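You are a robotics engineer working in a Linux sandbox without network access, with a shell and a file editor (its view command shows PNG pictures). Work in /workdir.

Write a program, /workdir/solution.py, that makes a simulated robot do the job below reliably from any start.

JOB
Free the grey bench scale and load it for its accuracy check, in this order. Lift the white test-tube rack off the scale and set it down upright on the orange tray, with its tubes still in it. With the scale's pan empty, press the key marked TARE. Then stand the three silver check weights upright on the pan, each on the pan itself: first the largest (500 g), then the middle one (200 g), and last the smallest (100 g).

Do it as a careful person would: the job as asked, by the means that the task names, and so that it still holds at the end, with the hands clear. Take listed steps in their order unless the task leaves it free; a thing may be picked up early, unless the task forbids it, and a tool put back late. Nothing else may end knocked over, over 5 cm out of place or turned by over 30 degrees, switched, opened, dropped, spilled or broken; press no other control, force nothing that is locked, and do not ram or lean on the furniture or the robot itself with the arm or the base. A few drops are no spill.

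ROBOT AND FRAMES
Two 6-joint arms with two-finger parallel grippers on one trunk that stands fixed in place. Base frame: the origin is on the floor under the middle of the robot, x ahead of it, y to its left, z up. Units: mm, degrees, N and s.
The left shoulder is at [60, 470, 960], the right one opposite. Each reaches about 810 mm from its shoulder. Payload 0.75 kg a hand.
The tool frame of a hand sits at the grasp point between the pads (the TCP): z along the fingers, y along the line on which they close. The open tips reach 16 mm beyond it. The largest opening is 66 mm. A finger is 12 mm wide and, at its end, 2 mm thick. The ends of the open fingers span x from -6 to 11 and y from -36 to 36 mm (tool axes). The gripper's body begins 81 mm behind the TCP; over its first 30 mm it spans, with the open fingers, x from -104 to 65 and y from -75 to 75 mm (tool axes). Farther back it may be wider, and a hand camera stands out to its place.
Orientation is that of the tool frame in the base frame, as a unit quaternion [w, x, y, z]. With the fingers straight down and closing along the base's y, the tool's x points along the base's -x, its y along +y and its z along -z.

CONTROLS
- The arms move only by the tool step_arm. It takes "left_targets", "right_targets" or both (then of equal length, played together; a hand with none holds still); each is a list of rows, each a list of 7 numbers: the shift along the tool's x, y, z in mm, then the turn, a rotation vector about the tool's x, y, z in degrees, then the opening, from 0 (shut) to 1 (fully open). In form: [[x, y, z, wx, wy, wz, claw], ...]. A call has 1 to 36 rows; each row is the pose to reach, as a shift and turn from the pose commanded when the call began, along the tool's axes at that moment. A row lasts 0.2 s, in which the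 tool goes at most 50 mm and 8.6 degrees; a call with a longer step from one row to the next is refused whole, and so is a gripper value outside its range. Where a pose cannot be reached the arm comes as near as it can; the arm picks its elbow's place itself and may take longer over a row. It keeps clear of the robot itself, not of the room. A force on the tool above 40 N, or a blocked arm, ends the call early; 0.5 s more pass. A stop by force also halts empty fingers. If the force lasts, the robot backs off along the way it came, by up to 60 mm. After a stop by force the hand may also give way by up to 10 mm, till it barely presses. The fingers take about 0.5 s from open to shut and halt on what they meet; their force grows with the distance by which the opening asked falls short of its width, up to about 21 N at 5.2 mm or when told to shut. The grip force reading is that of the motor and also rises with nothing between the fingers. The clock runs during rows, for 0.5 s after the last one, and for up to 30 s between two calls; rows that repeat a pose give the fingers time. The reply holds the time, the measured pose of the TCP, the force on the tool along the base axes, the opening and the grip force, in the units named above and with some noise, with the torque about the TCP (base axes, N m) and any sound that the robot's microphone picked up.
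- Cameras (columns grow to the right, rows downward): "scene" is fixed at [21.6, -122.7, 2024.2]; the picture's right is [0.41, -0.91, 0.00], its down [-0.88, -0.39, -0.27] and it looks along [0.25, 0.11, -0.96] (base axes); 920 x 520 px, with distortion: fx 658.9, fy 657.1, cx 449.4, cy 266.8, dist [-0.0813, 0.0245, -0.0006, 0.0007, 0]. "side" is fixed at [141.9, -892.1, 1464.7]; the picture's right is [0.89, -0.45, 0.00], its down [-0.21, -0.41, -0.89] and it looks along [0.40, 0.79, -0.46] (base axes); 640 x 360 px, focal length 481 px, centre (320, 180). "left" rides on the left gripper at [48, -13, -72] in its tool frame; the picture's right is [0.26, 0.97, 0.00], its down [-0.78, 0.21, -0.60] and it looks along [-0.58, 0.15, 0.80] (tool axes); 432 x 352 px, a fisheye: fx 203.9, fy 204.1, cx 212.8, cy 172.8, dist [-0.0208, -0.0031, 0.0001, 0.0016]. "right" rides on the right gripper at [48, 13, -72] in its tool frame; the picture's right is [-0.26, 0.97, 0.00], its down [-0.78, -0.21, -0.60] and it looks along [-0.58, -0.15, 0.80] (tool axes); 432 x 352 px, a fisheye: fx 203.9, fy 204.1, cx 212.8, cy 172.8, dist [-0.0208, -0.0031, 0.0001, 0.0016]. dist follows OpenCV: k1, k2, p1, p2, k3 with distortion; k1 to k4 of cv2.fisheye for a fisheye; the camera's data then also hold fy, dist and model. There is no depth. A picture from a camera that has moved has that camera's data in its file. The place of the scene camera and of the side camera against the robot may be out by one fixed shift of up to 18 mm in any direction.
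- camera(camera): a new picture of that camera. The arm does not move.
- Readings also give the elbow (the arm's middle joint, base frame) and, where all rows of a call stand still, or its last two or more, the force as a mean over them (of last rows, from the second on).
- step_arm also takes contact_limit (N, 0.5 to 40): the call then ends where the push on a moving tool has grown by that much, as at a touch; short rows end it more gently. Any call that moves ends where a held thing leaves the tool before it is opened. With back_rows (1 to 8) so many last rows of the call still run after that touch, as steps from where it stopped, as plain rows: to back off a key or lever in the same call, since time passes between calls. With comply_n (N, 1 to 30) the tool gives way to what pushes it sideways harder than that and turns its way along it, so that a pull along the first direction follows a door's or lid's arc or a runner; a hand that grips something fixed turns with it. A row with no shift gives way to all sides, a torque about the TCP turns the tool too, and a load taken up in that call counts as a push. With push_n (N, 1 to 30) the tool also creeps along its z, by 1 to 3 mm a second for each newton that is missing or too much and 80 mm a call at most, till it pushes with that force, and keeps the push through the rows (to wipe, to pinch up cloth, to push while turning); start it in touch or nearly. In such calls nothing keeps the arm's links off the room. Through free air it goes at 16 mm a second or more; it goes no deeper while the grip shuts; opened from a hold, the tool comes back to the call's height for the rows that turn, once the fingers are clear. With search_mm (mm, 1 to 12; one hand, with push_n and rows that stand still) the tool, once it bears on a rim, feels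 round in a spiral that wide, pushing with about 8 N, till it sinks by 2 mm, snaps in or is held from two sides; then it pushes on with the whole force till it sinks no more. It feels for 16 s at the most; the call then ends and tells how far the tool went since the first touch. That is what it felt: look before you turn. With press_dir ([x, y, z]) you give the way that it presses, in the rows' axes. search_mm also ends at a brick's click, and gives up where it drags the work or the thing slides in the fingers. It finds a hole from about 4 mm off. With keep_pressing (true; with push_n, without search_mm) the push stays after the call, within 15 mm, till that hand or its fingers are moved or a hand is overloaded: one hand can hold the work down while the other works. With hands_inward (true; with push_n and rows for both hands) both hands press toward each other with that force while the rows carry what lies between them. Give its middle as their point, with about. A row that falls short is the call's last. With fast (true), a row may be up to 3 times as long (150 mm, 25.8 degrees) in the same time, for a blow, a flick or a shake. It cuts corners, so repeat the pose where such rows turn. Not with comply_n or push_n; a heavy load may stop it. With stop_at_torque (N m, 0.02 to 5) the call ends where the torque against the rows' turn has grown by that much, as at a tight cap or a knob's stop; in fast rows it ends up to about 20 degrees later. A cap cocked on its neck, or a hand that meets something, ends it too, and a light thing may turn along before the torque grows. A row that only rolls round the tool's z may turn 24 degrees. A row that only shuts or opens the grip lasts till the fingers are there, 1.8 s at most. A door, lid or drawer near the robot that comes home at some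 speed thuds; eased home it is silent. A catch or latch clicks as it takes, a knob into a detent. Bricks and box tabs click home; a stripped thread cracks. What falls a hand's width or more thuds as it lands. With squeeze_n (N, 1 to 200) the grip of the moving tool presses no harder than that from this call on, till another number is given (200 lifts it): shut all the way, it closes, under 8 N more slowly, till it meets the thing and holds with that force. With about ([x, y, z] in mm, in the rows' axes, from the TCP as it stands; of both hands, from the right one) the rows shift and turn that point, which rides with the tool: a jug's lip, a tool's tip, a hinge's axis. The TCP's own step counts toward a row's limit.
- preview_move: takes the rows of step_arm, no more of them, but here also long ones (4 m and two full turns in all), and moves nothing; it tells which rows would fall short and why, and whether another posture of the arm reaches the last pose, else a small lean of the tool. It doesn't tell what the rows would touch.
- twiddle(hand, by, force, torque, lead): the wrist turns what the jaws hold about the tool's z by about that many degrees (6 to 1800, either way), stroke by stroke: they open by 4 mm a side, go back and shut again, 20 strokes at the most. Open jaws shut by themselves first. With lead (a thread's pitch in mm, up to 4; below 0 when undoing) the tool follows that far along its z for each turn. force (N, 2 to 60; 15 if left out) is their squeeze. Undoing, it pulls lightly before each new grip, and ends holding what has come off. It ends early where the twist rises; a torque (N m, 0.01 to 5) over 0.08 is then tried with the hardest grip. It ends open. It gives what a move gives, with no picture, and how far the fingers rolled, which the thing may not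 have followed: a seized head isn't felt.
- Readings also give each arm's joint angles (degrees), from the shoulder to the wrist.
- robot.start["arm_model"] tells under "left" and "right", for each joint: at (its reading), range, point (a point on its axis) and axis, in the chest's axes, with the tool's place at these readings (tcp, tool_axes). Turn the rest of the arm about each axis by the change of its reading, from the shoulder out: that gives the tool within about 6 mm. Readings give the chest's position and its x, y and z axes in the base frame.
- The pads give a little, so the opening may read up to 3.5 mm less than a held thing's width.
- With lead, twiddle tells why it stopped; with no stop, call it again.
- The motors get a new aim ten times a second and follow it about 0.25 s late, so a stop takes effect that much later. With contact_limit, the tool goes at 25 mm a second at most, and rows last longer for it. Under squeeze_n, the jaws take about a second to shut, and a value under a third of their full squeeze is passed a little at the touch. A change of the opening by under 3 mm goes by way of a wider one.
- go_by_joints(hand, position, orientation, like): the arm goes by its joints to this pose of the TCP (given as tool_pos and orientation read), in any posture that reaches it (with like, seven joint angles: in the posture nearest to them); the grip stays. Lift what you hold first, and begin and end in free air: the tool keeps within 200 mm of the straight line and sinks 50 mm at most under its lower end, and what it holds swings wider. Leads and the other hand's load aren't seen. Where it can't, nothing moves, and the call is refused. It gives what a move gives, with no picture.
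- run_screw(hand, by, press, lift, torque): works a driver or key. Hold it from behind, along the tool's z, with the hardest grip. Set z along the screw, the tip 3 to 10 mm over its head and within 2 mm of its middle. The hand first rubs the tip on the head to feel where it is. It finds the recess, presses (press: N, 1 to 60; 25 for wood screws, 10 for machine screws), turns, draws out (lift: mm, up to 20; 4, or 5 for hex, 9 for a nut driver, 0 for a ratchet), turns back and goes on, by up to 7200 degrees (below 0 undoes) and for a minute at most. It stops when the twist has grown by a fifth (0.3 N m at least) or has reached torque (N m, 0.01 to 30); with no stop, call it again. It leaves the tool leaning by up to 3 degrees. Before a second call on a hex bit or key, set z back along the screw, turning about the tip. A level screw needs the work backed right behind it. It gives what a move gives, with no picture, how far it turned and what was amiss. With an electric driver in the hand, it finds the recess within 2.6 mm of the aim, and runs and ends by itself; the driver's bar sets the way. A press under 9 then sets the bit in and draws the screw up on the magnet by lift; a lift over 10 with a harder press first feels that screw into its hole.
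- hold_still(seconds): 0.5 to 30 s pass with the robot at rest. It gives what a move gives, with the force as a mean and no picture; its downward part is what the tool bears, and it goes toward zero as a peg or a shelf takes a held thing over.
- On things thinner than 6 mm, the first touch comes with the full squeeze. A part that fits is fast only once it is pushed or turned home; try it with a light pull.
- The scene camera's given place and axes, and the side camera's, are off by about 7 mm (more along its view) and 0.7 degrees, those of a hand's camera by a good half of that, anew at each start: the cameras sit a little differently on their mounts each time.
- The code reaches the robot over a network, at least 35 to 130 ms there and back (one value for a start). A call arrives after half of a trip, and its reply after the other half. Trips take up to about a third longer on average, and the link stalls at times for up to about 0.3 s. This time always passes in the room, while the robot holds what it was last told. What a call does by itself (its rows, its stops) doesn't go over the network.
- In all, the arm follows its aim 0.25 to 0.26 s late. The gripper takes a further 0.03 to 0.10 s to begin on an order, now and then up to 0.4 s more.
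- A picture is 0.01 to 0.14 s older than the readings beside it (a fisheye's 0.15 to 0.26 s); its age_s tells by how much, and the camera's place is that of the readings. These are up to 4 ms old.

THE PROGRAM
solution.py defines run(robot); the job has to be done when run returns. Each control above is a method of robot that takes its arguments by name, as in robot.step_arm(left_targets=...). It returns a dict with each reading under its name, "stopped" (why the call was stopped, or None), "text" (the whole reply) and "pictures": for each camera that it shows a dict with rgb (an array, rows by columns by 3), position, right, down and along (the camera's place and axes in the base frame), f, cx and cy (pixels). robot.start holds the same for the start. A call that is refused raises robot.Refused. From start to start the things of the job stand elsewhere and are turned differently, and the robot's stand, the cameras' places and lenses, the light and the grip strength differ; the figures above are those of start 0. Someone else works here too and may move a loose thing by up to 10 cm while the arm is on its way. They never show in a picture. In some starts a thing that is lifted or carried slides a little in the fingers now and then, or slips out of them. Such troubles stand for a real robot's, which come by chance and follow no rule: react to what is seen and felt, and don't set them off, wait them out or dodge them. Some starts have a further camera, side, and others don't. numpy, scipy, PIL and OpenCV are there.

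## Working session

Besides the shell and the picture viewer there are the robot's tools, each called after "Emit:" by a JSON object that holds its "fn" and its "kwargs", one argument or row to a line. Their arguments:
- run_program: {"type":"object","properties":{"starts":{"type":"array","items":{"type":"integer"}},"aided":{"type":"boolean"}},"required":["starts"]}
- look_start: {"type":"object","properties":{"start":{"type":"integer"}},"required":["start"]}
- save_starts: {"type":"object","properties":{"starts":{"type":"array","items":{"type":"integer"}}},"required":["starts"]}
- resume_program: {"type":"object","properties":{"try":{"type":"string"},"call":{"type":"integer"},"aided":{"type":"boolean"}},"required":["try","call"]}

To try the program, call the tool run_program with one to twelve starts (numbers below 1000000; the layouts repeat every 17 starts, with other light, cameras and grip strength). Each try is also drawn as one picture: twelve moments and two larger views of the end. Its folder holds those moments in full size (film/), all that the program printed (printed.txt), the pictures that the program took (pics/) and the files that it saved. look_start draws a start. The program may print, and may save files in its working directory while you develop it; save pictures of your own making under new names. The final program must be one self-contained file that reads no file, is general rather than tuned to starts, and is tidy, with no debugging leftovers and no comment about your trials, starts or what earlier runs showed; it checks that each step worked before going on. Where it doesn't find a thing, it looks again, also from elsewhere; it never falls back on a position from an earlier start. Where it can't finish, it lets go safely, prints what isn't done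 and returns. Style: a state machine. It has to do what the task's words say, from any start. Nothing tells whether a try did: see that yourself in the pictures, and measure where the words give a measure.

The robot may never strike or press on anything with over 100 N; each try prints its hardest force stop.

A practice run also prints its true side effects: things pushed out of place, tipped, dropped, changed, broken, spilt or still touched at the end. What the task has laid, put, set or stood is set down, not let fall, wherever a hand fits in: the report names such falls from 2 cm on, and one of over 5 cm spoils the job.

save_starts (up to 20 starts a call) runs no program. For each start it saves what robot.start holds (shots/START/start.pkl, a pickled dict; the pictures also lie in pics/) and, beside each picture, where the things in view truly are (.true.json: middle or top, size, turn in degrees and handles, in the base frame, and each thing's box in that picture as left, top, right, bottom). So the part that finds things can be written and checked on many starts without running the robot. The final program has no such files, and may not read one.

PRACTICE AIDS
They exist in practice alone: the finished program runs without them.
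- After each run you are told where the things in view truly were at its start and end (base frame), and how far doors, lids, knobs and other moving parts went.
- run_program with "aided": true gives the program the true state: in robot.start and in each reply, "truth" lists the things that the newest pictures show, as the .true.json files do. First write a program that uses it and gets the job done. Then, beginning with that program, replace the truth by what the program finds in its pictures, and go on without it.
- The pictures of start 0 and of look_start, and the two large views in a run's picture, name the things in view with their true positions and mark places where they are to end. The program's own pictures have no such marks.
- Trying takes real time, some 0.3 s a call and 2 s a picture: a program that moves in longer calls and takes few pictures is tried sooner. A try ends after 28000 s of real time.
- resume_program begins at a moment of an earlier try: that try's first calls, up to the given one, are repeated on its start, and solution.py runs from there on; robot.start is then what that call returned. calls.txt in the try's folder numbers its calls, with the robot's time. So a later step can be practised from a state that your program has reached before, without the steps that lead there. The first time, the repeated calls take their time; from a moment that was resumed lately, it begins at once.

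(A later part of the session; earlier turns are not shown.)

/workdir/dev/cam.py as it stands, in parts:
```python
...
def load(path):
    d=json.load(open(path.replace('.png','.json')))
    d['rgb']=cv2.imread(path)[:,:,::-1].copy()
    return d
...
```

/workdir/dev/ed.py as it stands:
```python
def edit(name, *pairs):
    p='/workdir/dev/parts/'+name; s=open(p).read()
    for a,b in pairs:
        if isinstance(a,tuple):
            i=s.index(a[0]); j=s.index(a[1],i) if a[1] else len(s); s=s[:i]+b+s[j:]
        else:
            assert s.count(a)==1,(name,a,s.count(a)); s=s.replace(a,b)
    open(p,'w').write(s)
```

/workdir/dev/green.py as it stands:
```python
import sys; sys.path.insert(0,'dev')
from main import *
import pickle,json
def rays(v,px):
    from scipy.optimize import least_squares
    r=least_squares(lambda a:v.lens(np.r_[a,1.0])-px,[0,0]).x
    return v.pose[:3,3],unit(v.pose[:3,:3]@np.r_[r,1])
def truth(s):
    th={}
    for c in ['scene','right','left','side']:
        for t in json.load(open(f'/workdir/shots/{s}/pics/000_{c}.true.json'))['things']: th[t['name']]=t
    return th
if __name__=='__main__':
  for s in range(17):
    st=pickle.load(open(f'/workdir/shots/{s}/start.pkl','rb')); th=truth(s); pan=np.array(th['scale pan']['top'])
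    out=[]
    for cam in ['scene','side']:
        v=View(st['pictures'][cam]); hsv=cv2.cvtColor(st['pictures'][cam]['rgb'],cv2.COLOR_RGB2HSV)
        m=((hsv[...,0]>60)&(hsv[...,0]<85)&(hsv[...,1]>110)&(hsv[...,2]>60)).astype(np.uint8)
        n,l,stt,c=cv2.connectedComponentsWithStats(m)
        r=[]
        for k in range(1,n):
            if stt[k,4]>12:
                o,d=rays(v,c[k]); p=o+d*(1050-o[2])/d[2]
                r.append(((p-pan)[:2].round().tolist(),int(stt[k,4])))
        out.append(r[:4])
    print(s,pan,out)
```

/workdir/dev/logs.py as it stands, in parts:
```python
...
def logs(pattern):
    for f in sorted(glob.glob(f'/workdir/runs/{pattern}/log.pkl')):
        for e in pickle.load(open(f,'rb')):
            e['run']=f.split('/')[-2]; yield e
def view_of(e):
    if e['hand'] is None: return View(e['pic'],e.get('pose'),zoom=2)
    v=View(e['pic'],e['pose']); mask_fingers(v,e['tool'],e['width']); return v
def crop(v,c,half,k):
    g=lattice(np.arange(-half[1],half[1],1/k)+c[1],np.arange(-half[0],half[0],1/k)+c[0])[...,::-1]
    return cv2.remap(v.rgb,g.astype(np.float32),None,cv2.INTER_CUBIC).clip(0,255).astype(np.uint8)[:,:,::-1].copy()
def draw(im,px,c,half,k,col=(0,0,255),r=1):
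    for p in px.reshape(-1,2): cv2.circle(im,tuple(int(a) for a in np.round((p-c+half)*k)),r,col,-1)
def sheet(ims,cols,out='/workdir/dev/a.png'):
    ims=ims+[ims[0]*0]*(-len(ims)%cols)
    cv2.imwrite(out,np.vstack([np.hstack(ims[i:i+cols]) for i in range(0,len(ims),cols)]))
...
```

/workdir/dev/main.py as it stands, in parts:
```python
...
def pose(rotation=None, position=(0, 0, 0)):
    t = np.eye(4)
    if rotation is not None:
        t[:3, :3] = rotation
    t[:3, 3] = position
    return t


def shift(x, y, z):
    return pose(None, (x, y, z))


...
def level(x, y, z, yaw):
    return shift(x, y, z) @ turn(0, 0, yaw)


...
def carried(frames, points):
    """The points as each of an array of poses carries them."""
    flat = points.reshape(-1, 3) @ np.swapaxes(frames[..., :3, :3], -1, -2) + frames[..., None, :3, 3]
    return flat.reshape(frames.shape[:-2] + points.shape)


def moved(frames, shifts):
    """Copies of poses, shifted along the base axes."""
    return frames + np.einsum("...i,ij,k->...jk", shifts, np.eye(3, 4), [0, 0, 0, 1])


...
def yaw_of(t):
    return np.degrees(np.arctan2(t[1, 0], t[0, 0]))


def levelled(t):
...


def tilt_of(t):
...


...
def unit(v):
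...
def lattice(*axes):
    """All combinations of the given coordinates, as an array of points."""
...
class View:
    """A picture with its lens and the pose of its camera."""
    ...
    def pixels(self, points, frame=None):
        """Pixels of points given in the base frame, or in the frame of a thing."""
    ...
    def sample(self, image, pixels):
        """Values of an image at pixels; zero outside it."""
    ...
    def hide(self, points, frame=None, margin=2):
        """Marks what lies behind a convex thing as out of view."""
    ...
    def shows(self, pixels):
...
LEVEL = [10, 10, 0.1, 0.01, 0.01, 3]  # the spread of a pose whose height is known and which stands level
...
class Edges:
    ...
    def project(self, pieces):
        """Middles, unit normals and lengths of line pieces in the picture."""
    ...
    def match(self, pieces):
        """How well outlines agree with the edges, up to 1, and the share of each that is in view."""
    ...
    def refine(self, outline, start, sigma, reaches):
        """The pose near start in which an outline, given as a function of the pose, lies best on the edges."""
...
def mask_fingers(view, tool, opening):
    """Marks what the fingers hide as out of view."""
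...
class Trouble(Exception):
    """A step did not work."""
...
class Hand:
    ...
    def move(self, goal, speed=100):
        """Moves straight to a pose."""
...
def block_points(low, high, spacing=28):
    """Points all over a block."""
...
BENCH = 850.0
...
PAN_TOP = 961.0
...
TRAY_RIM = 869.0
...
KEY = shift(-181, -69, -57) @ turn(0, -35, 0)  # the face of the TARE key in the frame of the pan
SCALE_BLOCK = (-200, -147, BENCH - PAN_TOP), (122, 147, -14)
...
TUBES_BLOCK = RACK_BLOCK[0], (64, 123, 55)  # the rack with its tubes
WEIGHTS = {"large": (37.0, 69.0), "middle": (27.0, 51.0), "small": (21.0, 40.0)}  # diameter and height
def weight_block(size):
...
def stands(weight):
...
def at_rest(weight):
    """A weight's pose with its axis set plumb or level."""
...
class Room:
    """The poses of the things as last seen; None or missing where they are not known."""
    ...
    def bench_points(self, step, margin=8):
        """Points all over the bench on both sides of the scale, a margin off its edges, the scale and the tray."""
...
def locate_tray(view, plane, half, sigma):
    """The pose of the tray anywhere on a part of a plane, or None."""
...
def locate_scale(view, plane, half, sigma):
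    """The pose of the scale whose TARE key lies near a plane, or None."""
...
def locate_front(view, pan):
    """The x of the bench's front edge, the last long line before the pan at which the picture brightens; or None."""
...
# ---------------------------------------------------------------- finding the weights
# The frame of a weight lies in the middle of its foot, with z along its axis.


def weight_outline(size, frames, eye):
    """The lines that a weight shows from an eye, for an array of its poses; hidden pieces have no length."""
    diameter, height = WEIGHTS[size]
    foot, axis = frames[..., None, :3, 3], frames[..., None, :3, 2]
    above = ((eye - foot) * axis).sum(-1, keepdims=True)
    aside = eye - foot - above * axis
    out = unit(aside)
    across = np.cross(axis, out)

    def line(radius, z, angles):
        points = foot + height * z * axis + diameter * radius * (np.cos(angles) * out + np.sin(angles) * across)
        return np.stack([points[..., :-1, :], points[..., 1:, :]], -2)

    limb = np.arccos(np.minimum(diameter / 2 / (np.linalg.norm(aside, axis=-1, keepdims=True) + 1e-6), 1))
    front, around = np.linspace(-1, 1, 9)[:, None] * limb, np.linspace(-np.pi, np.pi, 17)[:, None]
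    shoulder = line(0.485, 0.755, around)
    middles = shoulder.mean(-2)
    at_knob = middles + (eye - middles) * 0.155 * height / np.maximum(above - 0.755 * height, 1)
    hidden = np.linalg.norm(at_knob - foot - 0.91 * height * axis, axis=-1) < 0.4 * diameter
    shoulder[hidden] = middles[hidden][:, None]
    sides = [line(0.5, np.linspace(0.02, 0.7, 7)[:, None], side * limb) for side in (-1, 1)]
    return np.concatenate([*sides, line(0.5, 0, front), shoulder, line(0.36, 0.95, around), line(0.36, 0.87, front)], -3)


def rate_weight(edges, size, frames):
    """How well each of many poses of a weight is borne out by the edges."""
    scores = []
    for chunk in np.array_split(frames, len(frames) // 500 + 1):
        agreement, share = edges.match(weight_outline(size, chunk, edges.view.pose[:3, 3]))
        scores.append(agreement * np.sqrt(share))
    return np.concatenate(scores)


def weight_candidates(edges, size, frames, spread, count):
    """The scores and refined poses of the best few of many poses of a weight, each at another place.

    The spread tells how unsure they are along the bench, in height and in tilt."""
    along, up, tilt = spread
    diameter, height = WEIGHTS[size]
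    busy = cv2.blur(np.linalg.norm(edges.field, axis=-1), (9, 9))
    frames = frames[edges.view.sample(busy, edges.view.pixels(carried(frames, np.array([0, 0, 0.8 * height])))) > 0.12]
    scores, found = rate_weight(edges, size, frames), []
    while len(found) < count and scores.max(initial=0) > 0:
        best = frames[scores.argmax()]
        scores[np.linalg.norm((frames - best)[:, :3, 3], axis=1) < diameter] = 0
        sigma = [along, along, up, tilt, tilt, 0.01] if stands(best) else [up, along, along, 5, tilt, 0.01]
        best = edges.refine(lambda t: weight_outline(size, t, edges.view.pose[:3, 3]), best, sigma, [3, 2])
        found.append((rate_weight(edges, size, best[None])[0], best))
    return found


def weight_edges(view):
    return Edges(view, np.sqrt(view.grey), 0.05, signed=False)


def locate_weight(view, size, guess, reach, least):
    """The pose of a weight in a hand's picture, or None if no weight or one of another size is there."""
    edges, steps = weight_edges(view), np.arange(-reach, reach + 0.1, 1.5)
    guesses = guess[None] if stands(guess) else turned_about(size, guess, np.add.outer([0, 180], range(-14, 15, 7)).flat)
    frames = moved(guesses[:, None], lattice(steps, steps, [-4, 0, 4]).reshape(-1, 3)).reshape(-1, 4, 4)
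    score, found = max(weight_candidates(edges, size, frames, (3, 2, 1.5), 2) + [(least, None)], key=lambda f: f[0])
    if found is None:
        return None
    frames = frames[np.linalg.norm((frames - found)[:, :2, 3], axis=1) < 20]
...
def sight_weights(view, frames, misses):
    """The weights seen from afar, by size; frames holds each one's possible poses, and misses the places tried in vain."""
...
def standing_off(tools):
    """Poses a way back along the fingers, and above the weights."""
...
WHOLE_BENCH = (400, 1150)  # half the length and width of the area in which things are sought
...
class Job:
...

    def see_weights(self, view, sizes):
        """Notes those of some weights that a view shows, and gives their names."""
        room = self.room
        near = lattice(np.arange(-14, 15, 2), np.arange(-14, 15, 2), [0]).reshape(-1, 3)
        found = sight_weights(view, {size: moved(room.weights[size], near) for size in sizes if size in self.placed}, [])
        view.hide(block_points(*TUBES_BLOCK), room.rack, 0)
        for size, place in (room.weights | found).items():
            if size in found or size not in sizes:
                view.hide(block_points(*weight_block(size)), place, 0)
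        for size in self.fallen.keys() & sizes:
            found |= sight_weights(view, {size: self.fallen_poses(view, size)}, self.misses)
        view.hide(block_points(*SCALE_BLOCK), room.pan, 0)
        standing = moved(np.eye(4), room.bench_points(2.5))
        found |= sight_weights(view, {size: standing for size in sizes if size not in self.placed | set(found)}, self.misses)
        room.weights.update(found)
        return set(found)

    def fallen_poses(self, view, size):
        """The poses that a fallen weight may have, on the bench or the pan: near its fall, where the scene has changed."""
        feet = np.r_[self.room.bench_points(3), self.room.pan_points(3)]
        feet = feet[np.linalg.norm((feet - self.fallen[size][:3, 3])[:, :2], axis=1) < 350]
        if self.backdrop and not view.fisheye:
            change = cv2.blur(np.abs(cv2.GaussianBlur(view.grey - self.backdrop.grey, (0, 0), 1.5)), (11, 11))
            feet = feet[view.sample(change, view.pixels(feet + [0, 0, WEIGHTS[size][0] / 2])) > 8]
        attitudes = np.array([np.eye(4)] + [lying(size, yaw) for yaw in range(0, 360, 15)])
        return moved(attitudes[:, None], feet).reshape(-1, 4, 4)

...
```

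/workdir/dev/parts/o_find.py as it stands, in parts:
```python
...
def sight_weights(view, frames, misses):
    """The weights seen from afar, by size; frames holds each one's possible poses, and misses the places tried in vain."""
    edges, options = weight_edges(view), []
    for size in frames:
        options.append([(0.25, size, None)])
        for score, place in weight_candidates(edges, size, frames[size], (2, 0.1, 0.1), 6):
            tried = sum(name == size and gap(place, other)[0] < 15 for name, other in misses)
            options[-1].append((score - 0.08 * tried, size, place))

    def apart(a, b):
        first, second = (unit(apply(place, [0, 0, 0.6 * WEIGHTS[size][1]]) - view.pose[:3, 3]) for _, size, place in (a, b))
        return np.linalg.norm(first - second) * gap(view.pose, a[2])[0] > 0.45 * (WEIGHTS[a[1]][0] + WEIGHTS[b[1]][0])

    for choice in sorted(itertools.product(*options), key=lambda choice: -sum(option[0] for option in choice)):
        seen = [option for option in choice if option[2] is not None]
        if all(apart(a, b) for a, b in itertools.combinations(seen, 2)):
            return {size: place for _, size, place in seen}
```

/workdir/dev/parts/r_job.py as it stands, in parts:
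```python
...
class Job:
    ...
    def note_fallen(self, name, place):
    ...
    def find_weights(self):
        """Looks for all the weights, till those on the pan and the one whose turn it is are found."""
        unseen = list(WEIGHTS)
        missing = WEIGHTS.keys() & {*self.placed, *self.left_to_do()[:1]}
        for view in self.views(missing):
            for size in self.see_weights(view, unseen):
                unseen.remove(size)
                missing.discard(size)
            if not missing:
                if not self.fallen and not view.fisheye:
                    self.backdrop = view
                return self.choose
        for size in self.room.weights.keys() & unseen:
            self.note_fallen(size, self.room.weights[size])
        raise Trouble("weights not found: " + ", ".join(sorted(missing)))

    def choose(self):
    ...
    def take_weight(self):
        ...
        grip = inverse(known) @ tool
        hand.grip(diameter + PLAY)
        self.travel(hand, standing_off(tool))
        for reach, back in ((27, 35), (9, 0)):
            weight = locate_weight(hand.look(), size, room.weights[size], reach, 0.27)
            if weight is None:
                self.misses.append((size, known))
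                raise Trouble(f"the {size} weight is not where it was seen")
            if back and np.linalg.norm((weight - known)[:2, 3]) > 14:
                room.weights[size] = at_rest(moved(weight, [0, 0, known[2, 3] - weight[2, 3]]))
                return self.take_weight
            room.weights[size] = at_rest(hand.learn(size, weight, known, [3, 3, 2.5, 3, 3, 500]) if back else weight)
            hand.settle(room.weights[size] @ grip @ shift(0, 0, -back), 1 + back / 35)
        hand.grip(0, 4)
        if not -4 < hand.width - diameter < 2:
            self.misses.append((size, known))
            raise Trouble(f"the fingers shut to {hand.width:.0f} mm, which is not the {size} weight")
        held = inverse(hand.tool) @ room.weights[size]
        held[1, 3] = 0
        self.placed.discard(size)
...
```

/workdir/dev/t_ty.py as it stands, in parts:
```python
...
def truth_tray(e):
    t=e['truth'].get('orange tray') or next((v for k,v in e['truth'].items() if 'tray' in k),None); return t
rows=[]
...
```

```bash
cd /workdir/dev; cat > x.py <<'E'
from ed import edit
edit('o_find.py',
(('def weight_outline(','def rate_weight('),'''def weight_outline(size, frames, eye):
    """The lines that a weight shows from an eye, for an array of its poses; hidden pieces have no length."""
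    diameter, height = WEIGHTS[size]
    foot, axis = frames[..., None, :3, 3], frames[..., None, :3, 2]
    above = ((eye - foot) * axis).sum(-1, keepdims=True)
    aside = eye - foot - above * axis
    out, away = unit(aside), np.linalg.norm(aside, axis=-1, keepdims=True) + 1e-6
    across = np.cross(axis, out)

    def line(radius, z, angles):
        points = foot + height * z * axis + diameter * radius * (np.cos(angles) * out + np.sin(angles) * across)
        return np.stack([points[..., :-1, :], points[..., 1:, :]], -2)

    def past_disc(pieces, radius, z):
        middles, centre = pieces.mean(-2), foot + height * z * axis
        share = ((centre - middles) * axis).sum(-1, keepdims=True) / (((eye - middles) * axis).sum(-1, keepdims=True) + 1e-6)
        hidden = (share[..., 0] > 0) & (np.linalg.norm(middles + share * (eye - middles) - centre, axis=-1) < radius * diameter)
        pieces[hidden] = middles[hidden][:, None]
        return pieces

    limb, span = np.arccos(np.minimum(diameter / 2 / away, 1)), np.linspace(-1, 1, 17)[:, None]
    sides = [line(0.5, np.linspace(0.02, 0.7, 7)[:, None], side * limb) for side in (-1, 1)]
    sole = line(0.5, 0, span * np.where(above < 0, np.pi, limb))
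    shoulder = line(0.485, SHOULDER, span * np.where(above > SHOULDER * height, np.pi, limb))
    slope = np.arctan((0.37 * diameter - away * np.cos(span * np.pi)) / (above - KNOB * height + 1e-6))  # of its rounded rim
    knob = line(0.287 + 0.085 * np.cos(slope), KNOB + 0.045 * np.sin(slope), span * np.pi)
    return np.concatenate([*sides, sole, past_disc(shoulder, 0.4, KNOB), past_disc(knob, 0.52, SHOULDER)], -3)


'''),
('''# The frame of a weight lies in the middle of its foot, with z along its axis.

''','''# The frame of a weight lies in the middle of its foot, with z along its axis.

SHOULDER, KNOB = 0.755, 0.935  # as shares of its height

'''),
(('def weight_candidates(','def weight_edges('),'''def weight_candidates(edges, size, frames, spread, count):
    """The scores and refined poses of the best few of many poses of a weight, each at another place.

    The spread tells how unsure they are along the bench, in height and in tilt."""
    along, up, tilt = spread
    diameter, height = WEIGHTS[size]

    def outline(frame):
        return weight_outline(size, frame, edges.view.pose[:3, 3])

    def explained(frame):
        """The length of edge that a pose accounts for, which tells at which end the knob is."""
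        return (edges.match(outline(frame))[0] - 0.15) * edges.project(outline(frame))[2].sum()

    busy = cv2.blur(np.linalg.norm(edges.field, axis=-1), (9, 9))
    frames = frames[edges.view.sample(busy, edges.view.pixels(carried(frames, np.array([0, 0, 0.8 * height])))) > 0.12]
    middles, scores, found = carried(frames, np.array([0, 0, height / 2])), rate_weight(edges, size, frames), []
    while len(found) < count and scores.max(initial=0) > 0:
        best = scores.argmax()
        near = np.linalg.norm(middles - middles[best], axis=1) < diameter
        reversed_scores = scores * near * (frames[:, :3, 2] @ frames[best, :3, 2] < -0.9)
        starts = frames[[best, reversed_scores.argmax()] if reversed_scores.max() > 0 else [best]]
        sigma = [along, along, up, tilt, tilt, 0.01] if stands(starts[0]) else [up, along, along, 5, tilt, 0.01]
        frame = max((edges.refine(outline, start, sigma, [3, 2]) for start in starts), key=explained)
        found.append((rate_weight(edges, size, frame[None])[0], frame))
        scores[near] = 0
    return found


'''))
edit('r_job.py',
(('    def see_weights(self','    def fallen_poses('),'''    def see_weights(self, view, sizes):
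        """Notes those of some weights that a view shows, and gives their names."""
        room, found = self.room, set()

        def seek(frames, misses):
            for size, place in sight_weights(view, frames, misses).items():
                room.weights[size] = place
                view.hide(block_points(*weight_block(size)), place, 0)
                found.add(size)

        near = lattice(np.arange(-14, 15, 2), np.arange(-14, 15, 2), [0]).reshape(-1, 3)
        seek({size: moved(room.weights[size], near) for size in sizes if size in self.placed}, [])
        view.hide(block_points(*TUBES_BLOCK), room.rack, 0)
        for size in room.weights.keys() - sizes:
            view.hide(block_points(*weight_block(size)), room.weights[size], 0)
        seek({size: self.fallen_poses(view, size) for size in sizes if size in self.fallen}, self.misses)
        view.hide(block_points(*SCALE_BLOCK), room.pan, 0)
        standing = moved(np.eye(4), room.bench_points(2.5))
        seek({size: standing for size in sizes if size not in self.placed | found}, self.misses)
        return found

'''))
E
python x.py; sh mk.sh; cat > t_ws4.py <<'E'
# standing weights in scene pictures: old model against new
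from logs import *
from green import truth
import main, main_020 as old, os
os.chdir('/workdir'); C=[]
for s in range(int(sys.argv[1]),34,2):
    st=pickle.load(open(f'shots/{s}/start.pkl','rb')); th=truth(s); v=View(st['pictures']['scene'],zoom=2)
    if 'scale pan' not in th or any(z+' check weight' not in th for z in WEIGHTS): continue
    tray = locate_tray(v, shift(500, 0, TRAY_RIM), WHOLE_BENCH, [20, 20, 20, 0.01, 0.01, 5]); v.pose=shift(0,0,TRAY_RIM-tray[2,3])@v.pose
    R=Room(); R.tray=levelled(locate_tray(v, shift(500, 0, TRAY_RIM), WHOLE_BENCH, LEVEL)); pan = locate_scale(v, shift(450, 0, PAN_TOP + KEY[2, 3]), WHOLE_BENCH, LEVEL)
    R.pan=level(*pan[:2,3],PAN_TOP,yaw_of(pan)); R.front=locate_front(v,R.pan); off=R.pan[:3,3]-th['scale pan']['top']
    v.hide(block_points(*SCALE_BLOCK),R.pan,0); v.hide(block_points((-34,-125,0),(94,125,125)),R.pan,0)
    C.append((s,v,{z:(np.array(th[z+' check weight']['centre'])+off)[:2] for z in WEIGHTS},R.bench_points(2.5)))
res={}
for name,M in(('old',old),('new',main)):
    out=[]
    for s,v,cs,g in C:
        E=weight_edges(v); row=[]
        far=g[np.min([np.linalg.norm(g[:,:2]-c,axis=1)-WEIGHTS[z][0]/2 for z,c in cs.items()],0)>22]
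        for size in WEIGHTS:
            row.append([max([f[0] for f in M.weight_candidates(E,size,moved(shift(*cs[z],BENCH),lattice(*[np.arange(-15,16,2.5)]*2,[0]).reshape(-1,3)),(2,.1,.1),1)],default=0) for z in WEIGHTS]
                 +[max(f[0] for f in M.weight_candidates(E,size,moved(np.eye(4),far),(2,.1,.1),3))])
        out.append(row)
    o=np.array(out)*100; d=np.stack([o[:,i,i] for i in range(3)],1); m=d-o[:,:,3]
    perm=np.min([d.sum(1)-o[:,[0,1,2],list(p)].sum(1) for p in itertools.permutations(range(3)) if p!=(0,1,2)],0)
    print(name,len(C),'true',d.mean(0),d.min(0),'false',o[:,:,3].mean(0),o[:,:,3].max(0),'worst margins',np.sort(m,0)[:3].T.round().tolist(),'perm',np.sort(perm)[:3],flush=True)
E
(OMP_NUM_THREADS=1 timeout 560 python t_ws4.py 0 > o0.txt 2>&1 & OMP_NUM_THREADS=1 timeout 560 python t_ws4.py 1 > o1.txt 2>&1; wait); cat o0.txt o1.txt
```

```text
old 17 true [45.4 43.7 36.6] [23.1 21.8 23.1] false [17.8 17.7 19.3] [23.1 23.8 25.2] worst margins [[7.0, 11.0, 13.0], [1.0, 8.0, 17.0], [2.0, 4.0, 7.0]] perm [ 3.   3.5 15.2]
new 17 true [47.3 45.  40.2] [24.6 24.1 29.2] false [18.8 19.5 20. ] [24.7 27.6 26.3] worst margins [[6.0, 6.0, 17.0], [1.0, 7.0, 15.0], [5.0, 7.0, 10.0]] perm [ 0.4 10.8 20.8]
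old 15 true [45.9 46.3 37.9] [27.8 30.1 29.3] false [17.3 18.4 19.4] [21.9 27.8 24.9] worst margins [[9.0, 14.0, 17.0], [4.0, 18.0, 20.0], [12.0, 12.0, 13.0]] perm [10.8 14.8 17.2]
new 15 true [47.1 47.  40.7] [29.9 31.4 31.8] false [17.7 19.1 19.9] [19.7 27.3 25. ] worst margins [[14.0, 15.0, 15.0], [4.0, 15.0, 18.0], [12.0, 13.0, 15.0]] perm [11.2 17.4 17.8]
```

```bash
cd /workdir/dev; cat > t_wh4.py <<'E'
# standing weights in hand pictures: old against new
from logs import *
import main, main_020 as old
rows=[]
for e in logs(sys.argv[1]):
    if e['tag']!='take_weight' or not e['hand']: continue
    v=view_of(e); R=e['room']
    ws={k:w for k,w in R['weights'].items() if w[2,3]<900}
    if not ws: continue
    size=min(ws,key=lambda k:np.linalg.norm((ws[k]-e['tool'])[:3,3])); w=ws[size]; d=np.linalg.norm((w-e['tool'])[:3,3])
    if d>150 or not stands(w): continue
    reach=27 if d>85 else 9; out=[]
    for M in (old,main):
        f=M.locate_weight(v,size,w,reach,.27); E=weight_edges(v)
        if f is None: out.append(None); continue
        fr=moved(f,lattice(*[np.arange(-15,16,1.5)]*2,[-4,0,4]).reshape(-1,3))
        out.append((f,M.rate_weight(E,size,f[None])[0],max(M.rate_weight(E,o,fr).max() for o in WEIGHTS if o!=size)))
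    if None in out: print(e['run'],e['n'],size,[o and np.round(o[1:],2) for o in out]); continue
    rows.append([*(out[1][0]-out[0][0])[:3,3],100*out[0][1],100*out[1][1],100*(out[0][1]-out[0][2]),100*(out[1][1]-out[1][2]),out[0][0][2,3]-BENCH,out[1][0][2,3]-BENCH])
r=np.array(rows); print(len(r),'dx dy dz old new oldmargin newmargin oldz newz'); print('mean',r.mean(0)); print('std',r.std(0)); print('min',r.min(0)); print('max',r.max(0))
E
(OMP_NUM_THREADS=1 timeout 560 python t_wh4.py '021_*' > o0.txt 2>&1 & OMP_NUM_THREADS=1 timeout 560 python t_wh4.py '020_*' > o1.txt 2>&1; wait); cat o0.txt o1.txt
cat > x.py <<'E'
from logs import *
from green import truth
import os; os.chdir('/workdir'); ims=[]
for s in range(0,34,2):
    st=pickle.load(open(f'shots/{s}/start.pkl','rb')); th=truth(s); v=View(st['pictures']['scene'],zoom=2)
    if 'scale pan' not in th or any(z+' check weight' not in th for z in WEIGHTS): continue
    tray = locate_tray(v, shift(500, 0, TRAY_RIM), WHOLE_BENCH, [20, 20, 20, 0.01, 0.01, 5]); v.pose=shift(0,0,TRAY_RIM-tray[2,3])@v.pose
    off=locate_tray(v, shift(500, 0, TRAY_RIM), WHOLE_BENCH, LEVEL)[:3,3]-th['orange tray']['centre']; off[2]=0; E=weight_edges(v)
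    for z in WEIGHTS:
        c=np.array(th[z+' check weight']['centre'])+off
        sc,w=weight_candidates(E,z,moved(shift(*c[:2],BENCH),lattice(*[np.arange(-15,16,2.5)]*2,[0]).reshape(-1,3)),(2,.1,.1),1)[0]
        if sc<.34:
            cc=v.pixels(c); im=crop(v,cc,(40,40),3); cv2.putText(im,f"{s} {z} {sc:.2f}",(2,14),0,.5,(0,255,255),1); ims.append(im.copy())
            draw(im,v.pixels(weight_outline(z,w,v.pose[:3,3])),cc,(40,40),3); ims.append(im)
sheet(ims,min(8,len(ims)))
E
python x.py
```

```text
021_start44 85 large [None, None]
021_start51 121 large [None, None]
021_start52 208 middle [None, None]
021_start57 182 middle [None, None]
021_start58 131 large [None, None]
69 dx dy dz old new oldmargin newmargin oldz newz
mean [ 0.5  0.1 -0.9 52.7 51.7 30.3 29.8  0.4 -0.4]
std [0.5 0.4 0.7 6.4 6.4 8.1 7.4 1.9 2.1]
min [-1.1 -1.3 -2.8 35.9 34.7  8.2  7.5 -5.8 -8.6]
max [ 1.7  1.1  1.3 63.9 64.5 44.6 44.2  5.2  4.7]
020_start36 117 large [None, None]
020_start38 206 small [None, None]
020_start40 210 middle [None, None]
020_start44 104 large [None, None]
43 dx dy dz old new oldmargin newmargin oldz newz
mean [ 0.4  0.  -0.9 51.9 50.9 29.8 29.1  1.5  0.6]
std [1.  1.  0.9 7.4 6.4 7.8 5.9 2.1 2.5]
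min [-4.7 -4.5 -3.6 36.  38.  11.6 16.4 -4.6 -7.5]
max [ 2.7  2.9  1.3 63.9 62.9 46.2 41.5  7.9  7.7]
```

View /workdir/dev/a.png

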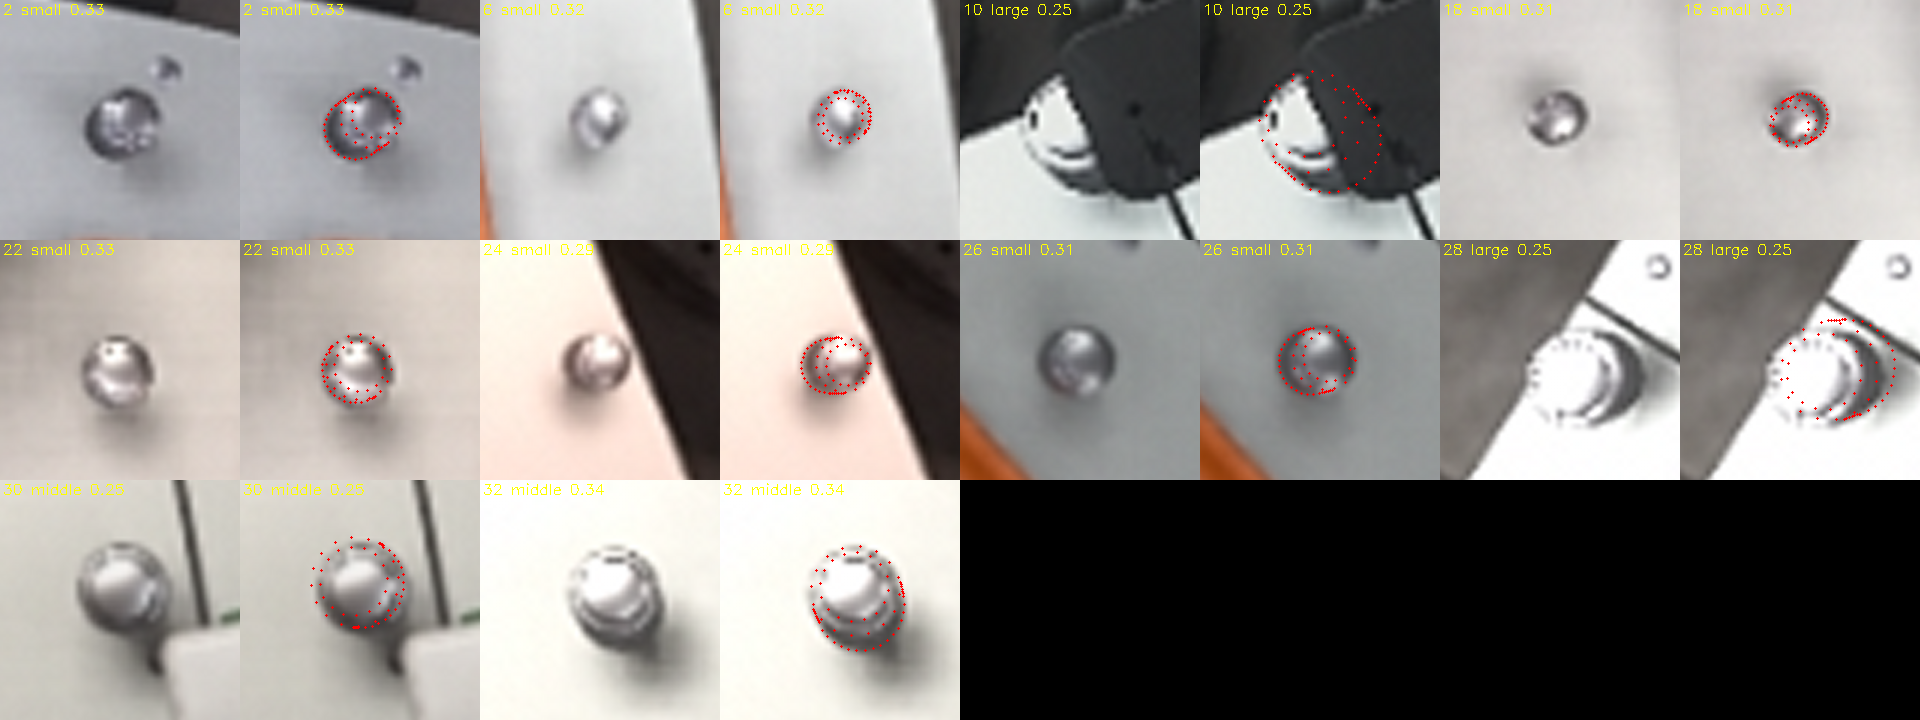

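```bash
cd /workdir/dev; cat > t_sweep.py <<'E'
# hand sweep pictures: true against false scores
from logs import *
done=set()
for pat in sys.argv[1:]:
  for e in logs(pat):
    if e['tag'] not in('survey','find_weights') or not e['hand']: continue
    key=(e['run'],e['hand'],tuple(np.round(e['tool'][:3,3]/30)))
    if key in done: continue
    done.add(key)
    R=Room(); vars(R).update(e['room'])
    if R.pan is None or R.rack is None or R.tray is None: continue
    if e['run']=='021_start59': R.front=R.pan[0,3]-179
    v=View(e['pic'],e['pose'],zoom=2); mask_fingers(v,e['tool'],e['width']); off=R.pan[:3,3]-e['truth']['scale pan']['top']
    v.hide(block_points(*TUBES_BLOCK),R.rack,0); v.hide(block_points(*SCALE_BLOCK),R.pan,0); E=weight_edges(v); g=R.bench_points(2.5)
    T={z:e['truth'].get(z+' check weight') for z in WEIGHTS}; out=[]
    cs={z:(np.array(t['centre'])+off)[:2] for z,t in T.items() if t}
    for z in WEIGHTS:
        if not T[z] or T[z]['centre'][2]>900 or T[z].get('tilt',0)>10: continue
        c=weight_candidates(E,z,moved(np.eye(4),g),(2,.1,.1),6); dist=lambda p:np.linalg.norm(p[:3,3]-v.pose[:3,3])
        tr=[(s,p) for s,p in c if np.linalg.norm(p[:2,3]-cs[z])<45]; fa=[(s,p) for s,p in c if min(np.linalg.norm(p[:2,3]-q) for q in cs.values())>60]
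        cc=np.r_[cs[z],880]; vis=v.shows(v.pixels(cc[None]))[0]
        f=max(fa,key=lambda f:f[0]) if fa else None
        out.append('%s %s@%d %s false %s'%(z[0],'vis' if vis else 'hid',np.linalg.norm(cc-v.pose[:3,3]),'%.2f'%max(s for s,p in tr) if tr else '-','%.2f@%d x%d'%(f[0],dist(f[1]),f[1][0,3]-R.front) if f else '-'))
    print(e['run'],e['n'],' | '.join(out),flush=True)
E
(OMP_NUM_THREADS=1 timeout 560 python t_sweep.py '020_start44' > o0.txt 2>&1 & OMP_NUM_THREADS=1 timeout 560 python t_sweep.py '021_start5[29]' > o1.txt 2>&1; wait); cat o0.txt o1.txt
```

```text
020_start44 65 l vis@324 0.24 false 0.14@444 x332 | m vis@453 0.29 false 0.13@458 x355 | s vis@503 0.46 false 0.16@469 x370
020_start44 67 l hid@253 0.34 false 0.10@518 x345 | m vis@493 0.30 false 0.13@455 x293 | s hid@703 - false -
020_start44 69 l vis@203 0.45 false 0.15@387 x363 | m vis@349 0.24 false 0.10@241 x130 | s hid@667 - false 0.10@245 x145
020_start44 71 l hid@447 - false 0.16@263 x82 | m hid@578 - false 0.15@438 x338 | s vis@273 0.45 false 0.13@304 x157
020_start44 89 l vis@235 0.51 false 0.07@361 x156 | m hid@527 - false 0.10@421 x229 | s hid@626 - false 0.13@430 x240
020_start44 93 l hid@253 0.32 false 0.11@452 x291 | m vis@494 0.30 false 0.12@456 x294 | s hid@704 - false -
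020_start44 97 l hid@447 - false 0.15@430 x327 | m hid@578 - false 0.14@440 x340 | s vis@272 0.46 false 0.16@322 x186
020_start44 99 l hid@355 - false 0.15@402 x304 | m vis@401 0.36 false 0.12@416 x318 | s hid@460 - false 0.14@384 x198
020_start44 101 l hid@317 0.21 false 0.26@460 x275 | m hid@561 - false 0.24@513 x361 | s hid@820 - false 0.21@501 x328
020_start44 113 l hid@426 - false 0.25@380 x377 | m hid@553 - false 0.29@350 x345 | s hid@961 - false 0.25@353 x349
020_start44 129 l hid@253 - false 0.15@309 x317 | m hid@410 - false 0.21@354 x324 | s hid@776 - false 0.18@357 x375
020_start44 132 l hid@595 - false 0.16@459 x304 | m hid@700 - false 0.21@465 x329 | s hid@195 - false 0.18@464 x330
020_start44 134 l hid@536 - false 0.12@628 x365 | m hid@634 - false 0.15@382 x13 | s vis@381 0.30 false 0.14@382 x10
020_start44 150 l hid@447 - false 0.19@432 x327 | m hid@579 - false 0.18@446 x343 | s vis@275 0.45 false 0.20@429 x320
020_start44 168 l hid@448 - false 0.16@432 x328 | m hid@579 - false 0.14@444 x342 | s vis@275 0.50 false 0.13@305 x156
020_start44 206 l hid@496 - false 0.18@344 x374 | m hid@576 - false 0.13@304 x321 | s hid@1024 - false 0.14@264 x275
020_start44 254 l hid@536 - false 0.13@506 x325 | m hid@634 - false 0.13@524 x347 | s vis@380 0.27 false 0.14@381 x9
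021_start52 217 m vis@283 0.58 false 0.30@319 x330 | s hid@536 - false 0.28@328 x341
021_start52 249 m vis@541 0.10 false 0.16@540 x383 | s vis@318 0.51 false 0.17@495 x368
021_start52 261 m vis@282 0.56 false 0.33@300 x307 | s hid@537 - false 0.27@327 x340
021_start52 263 m hid@541 0.11 false 0.15@643 x32 | s vis@318 0.50 false 0.13@641 x35
021_start59 180 m vis@320 0.62 false 0.20@412 x346 | s hid@643 - false 0.19@401 x333
021_start59 190 m hid@445 - false 0.16@531 x370 | s hid@417 0.17 false 0.16@372 x126
021_start59 192 m vis@394 0.46 false 0.19@464 x333 | s hid@615 - false 0.20@492 x362
021_start59 194 m vis@331 0.59 false 0.28@413 x342 | s hid@597 - false 0.22@434 x367
021_start59 197 m hid@623 - false 0.19@499 x359 | s vis@243 0.39 false 0.22@481 x346
021_start59 199 m hid@724 - false 0.28@550 x328 | s vis@324 0.25 false 0.25@561 x340
021_start59 202 m hid@447 - false 0.07@252 x15 | s hid@792 - false 0.07@256 x13
021_start59 204 m hid@385 - false 0.14@295 x17 | s hid@775 - false 0.16@310 x15
021_start59 207 m hid@783 - false 0.13@447 x333 | s hid@273 - false 0.13@459 x348
021_start59 209 m hid@858 - false 0.12@320 x18 | s hid@347 - false 0.12@350 x263
```

```bash
cd /workdir/dev; cat > x.py <<'E'
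from ed import edit
edit('o_find.py',("options.append([(0.25, size, None)])","options.append([(0.34 if view.fisheye else 0.25, size, None)])"))
edit('r_job.py',
('''            if back and np.linalg.norm((weight - known)[:2, 3]) > 14:
                room.weights[size] = at_rest(moved(weight, [0, 0, known[2, 3] - weight[2, 3]]))
                return self.take_weight
''','''            if np.linalg.norm((weight - room.weights[size])[:2, 3]) > 14:
                room.weights[size] = at_rest(moved(weight, [0, 0, known[2, 3] - weight[2, 3]]))
                hand.move(standing_off(tool))
                self.troubles += 1
                return self.take_weight
'''),
('''            self.note_fallen(size, self.room.weights[size])
        raise Trouble("weights''','''            self.note_fallen(size, self.room.weights[size])
        self.misses.clear()
        raise Trouble("weights'''))
E
python x.py; sh mk.sh; python t_nw.py '021_*' ; python t_ty.py '021_*'; cat ../runs/021_start55/trace.txt; cat > x.py <<'E'
from logs import *
for e in logs('021_start55'):
    if 38<e['n']<100 and e['tag'] in('carry_rack','pass_rack','survey'):
        R=e['room']; t=[t for k,t in e['truth'].items() if k.endswith('rack')][0]
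        print(e['n'],e['tag'],e['hand'],None if R['rack'] is None else (R['rack'][:3,3],round(yaw_of(R['rack'])),round(tilt_of(R['rack']))),t['centre'],e.get('width'),R['front'])
E
python x.py
```

```text
021_start44 85 large known [323.6 298.8 850. ] truth [376.6 238.8 884. ] 0
021_start51 121 large known [ 527.5 -407.7  850. ] truth [ 545.8 -347.7  884. ] 0
021_start52 208 middle known [320.6  82.1 850. ] truth [ 612.3 -402.   875. ] 0
021_start52 252 middle known [ 498.7 -138.9  974.5] truth [ 612.3 -402.   875. ] 0
021_start57 182 middle known [ 511.1 -335.2  850. ] truth [ 456.8 -327.8  875. ] 0
021_start58 131 large known [ 532.3 -537.2  850. ] truth [ 563.6 -479.8  884. ] 0
021_start59 219 middle known [ 272.9 -526.1  863.5] truth [ 592.4 -360.3  875. ] 0
021_start59 239 middle known [ 333.2 -347.2  863.5] truth [ 592.4 -360.3  875. ] 0
021_start50 7 left score 0.47 [-9.2  7.8] -3 agr [74. 71.] [40. 83.] in 0.51 out 0.00 gap [10.  2.]
021_start51 6 left score 0.57 [-25.2  -0.2] 0 agr [73. 73.] [99. 59.] in 0.47 out 0.01 gap [24.  4.]
021_start52 6 left score 0.43 [ -9.2 -52.2] 6 agr [59. 75.] [ 7. 76.] in 0.48 out 0.00 gap [26.  4.]
021_start55 7 left score 0.42 [-9.2 23.8] 0 agr [69. 73.] [72. 51.] in 0.42 out 0.01 gap [25.  2.]
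021_start56 6 left score 0.45 [-13.2  19.8] 0 agr [74. 73.] [76. 74.] in 0.49 out 0.01 gap [16.  8.]
021_start58 6 left score 0.42 [-13.2  11.8] 0 agr [72. 70.] [36. 78.] in 0.64 out 0.00 gap [12.  1.]
021_start59 7 left score 0.49 [-25.2  -0.2] 0 agr [72. 77.] [30. 78.] in 0.43 out 0.00 gap [23.  4.]
021_start60 6 left score 0.44 [-17.2  -4.2] 0 agr [73. 74.] [25. 78.] in 0.52 out 0.00 gap [19.  1.]
survey@0 find_weights@3 take_rack@4 take_rack@10 take_rack@12 carry_rack@39 carry_rack@47 pass_rack@48 recover@49 carry_rack@52 pass_rack@53 recover@54 carry_rack@57 pass_rack@58 recover@59 carry_rack@62 pass_rack@63 recover@64 start_over@65 survey@86 find_weights@87 take_rack@88 carry_rack@113 carry_rack@121 pass_rack@122 carry_rack@157 set_rack@162 survey@186 find_weights@190 press_tare@191 survey@204 find_weights@207 take_weight@208 carry_weight@227 set_weight@232 survey@240 find_weights@243 take_weight@244 carry_weight@259 set_weight@268 survey@278 find_weights@281 take_weight@282 carry_weight@295 set_weight@301 survey@310 find_weights@313
[('tray', 1.0), ('scale', 1.2), ('rack 62', 1.8), ('rack 25', 1.9), ('rack 62', 1.9), ('rack 25', 1.9), ('rack 62', 2.6), ('rack 25', 2.0), ('key', 1.9), ('large', 2.0), ('middle', 2.0), ('small', 2.0)]40 carry_rack right (array([ 491.1, -332.9, 1052.2]), 0, 1) [511.0, -319.0, 1016.0] 42.3 279.9527364926473
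48 carry_rack right (array([ 490.7, -332.6, 1050.7]), 0, 0) [359.0, 23.0, 1019.0] 42.3 279.9527364926473
53 carry_rack right (array([ 341.3,    9.9, 1055. ]), 0, 0) [359.0, 25.0, 1019.0] 42.3 279.9527364926473
58 carry_rack right (array([ 340.7,   11. , 1055.3]), 0, 0) [359.0, 25.0, 1018.0] 42.3 279.9527364926473
63 carry_rack right (array([ 340.9,   11.1, 1054.4]), 0, 0) [359.0, 25.0, 1017.0] 42.3 279.9527364926473
87 survey None (array([ 340.6,   11.6, 1053.7]), 0, 0) [512.0, -319.0, 997.0] None 279.9527364926473
```

```bash
cd /workdir; ls; ls dev dev/parts; wc -l dev/parts/*.py; cat dev/cfg.json; cat solution.py; cat dev/mk.sh
```

```text
dev
pics
runs
shots
solution.py
start0
dev:
__pycache__
a.png
aided.py
an1.py
an2.py
an3.py
an4.py
b.png
calib.py
cam.py
cfg.json
ed.py
err.pkl
err.txt
err2.pkl
fing.pkl
fing.py
fing2.py
fitrack.py
green.py
handm.py
logs.py
lying.pkl
lying_fit.pkl
m0.png
m1.png
m2.png
main.py
main_020.py
mk.sh
mont.py
o0.txt
o1.txt
parts
rect.py
solution_wrap.py
summ.py
t_9.py
t_blind.py
t_cal.py
t_cal2.py
t_dr.py
t_ev.py
t_find.py
t_fr.py
t_ft.py
t_h3.py
t_h4.py
t_h5.py
t_hand.py
t_ldir.py
t_lds.py
t_lie.py
t_lift.py
t_look.py
t_ly2.py
t_nr.py
t_nw.py
t_plan.py
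t_pn.py
t_pr.py
t_rack.py
t_rank.py
t_rt.py
t_sc.py
t_scene.py
t_sw.py
t_sweep.py
t_tr.py
t_tray.py
t_ty.py
t_ty2.py
t_wcal.py
t_wh4.py
t_whand.py
t_ws4.py
t_wscene.py
t_wscene2.py
t_wscene3.py
wrap.py
x.py

dev/parts:
a_base.py
b_fingers.py
c_rack.py
d_arm.py
e_hand.py
m_plan.py
n_room.py
o_find.py
p_moves.py
r_job.py
  249 dev/parts/a_base.py
   57 dev/parts/b_fingers.py
  153 dev/parts/c_rack.py
   51 dev/parts/d_arm.py
  186 dev/parts/e_hand.py
  132 dev/parts/m_plan.py
  118 dev/parts/n_room.py
  198 dev/parts/o_find.py
  185 dev/parts/p_moves.py
  557 dev/parts/r_job.py
 1886 total
{}
import sys
sys.path.insert(0, "/workdir/dev")
from wrap import run
cat /workdir/dev/parts/*.py > /workdir/dev/main.py
```

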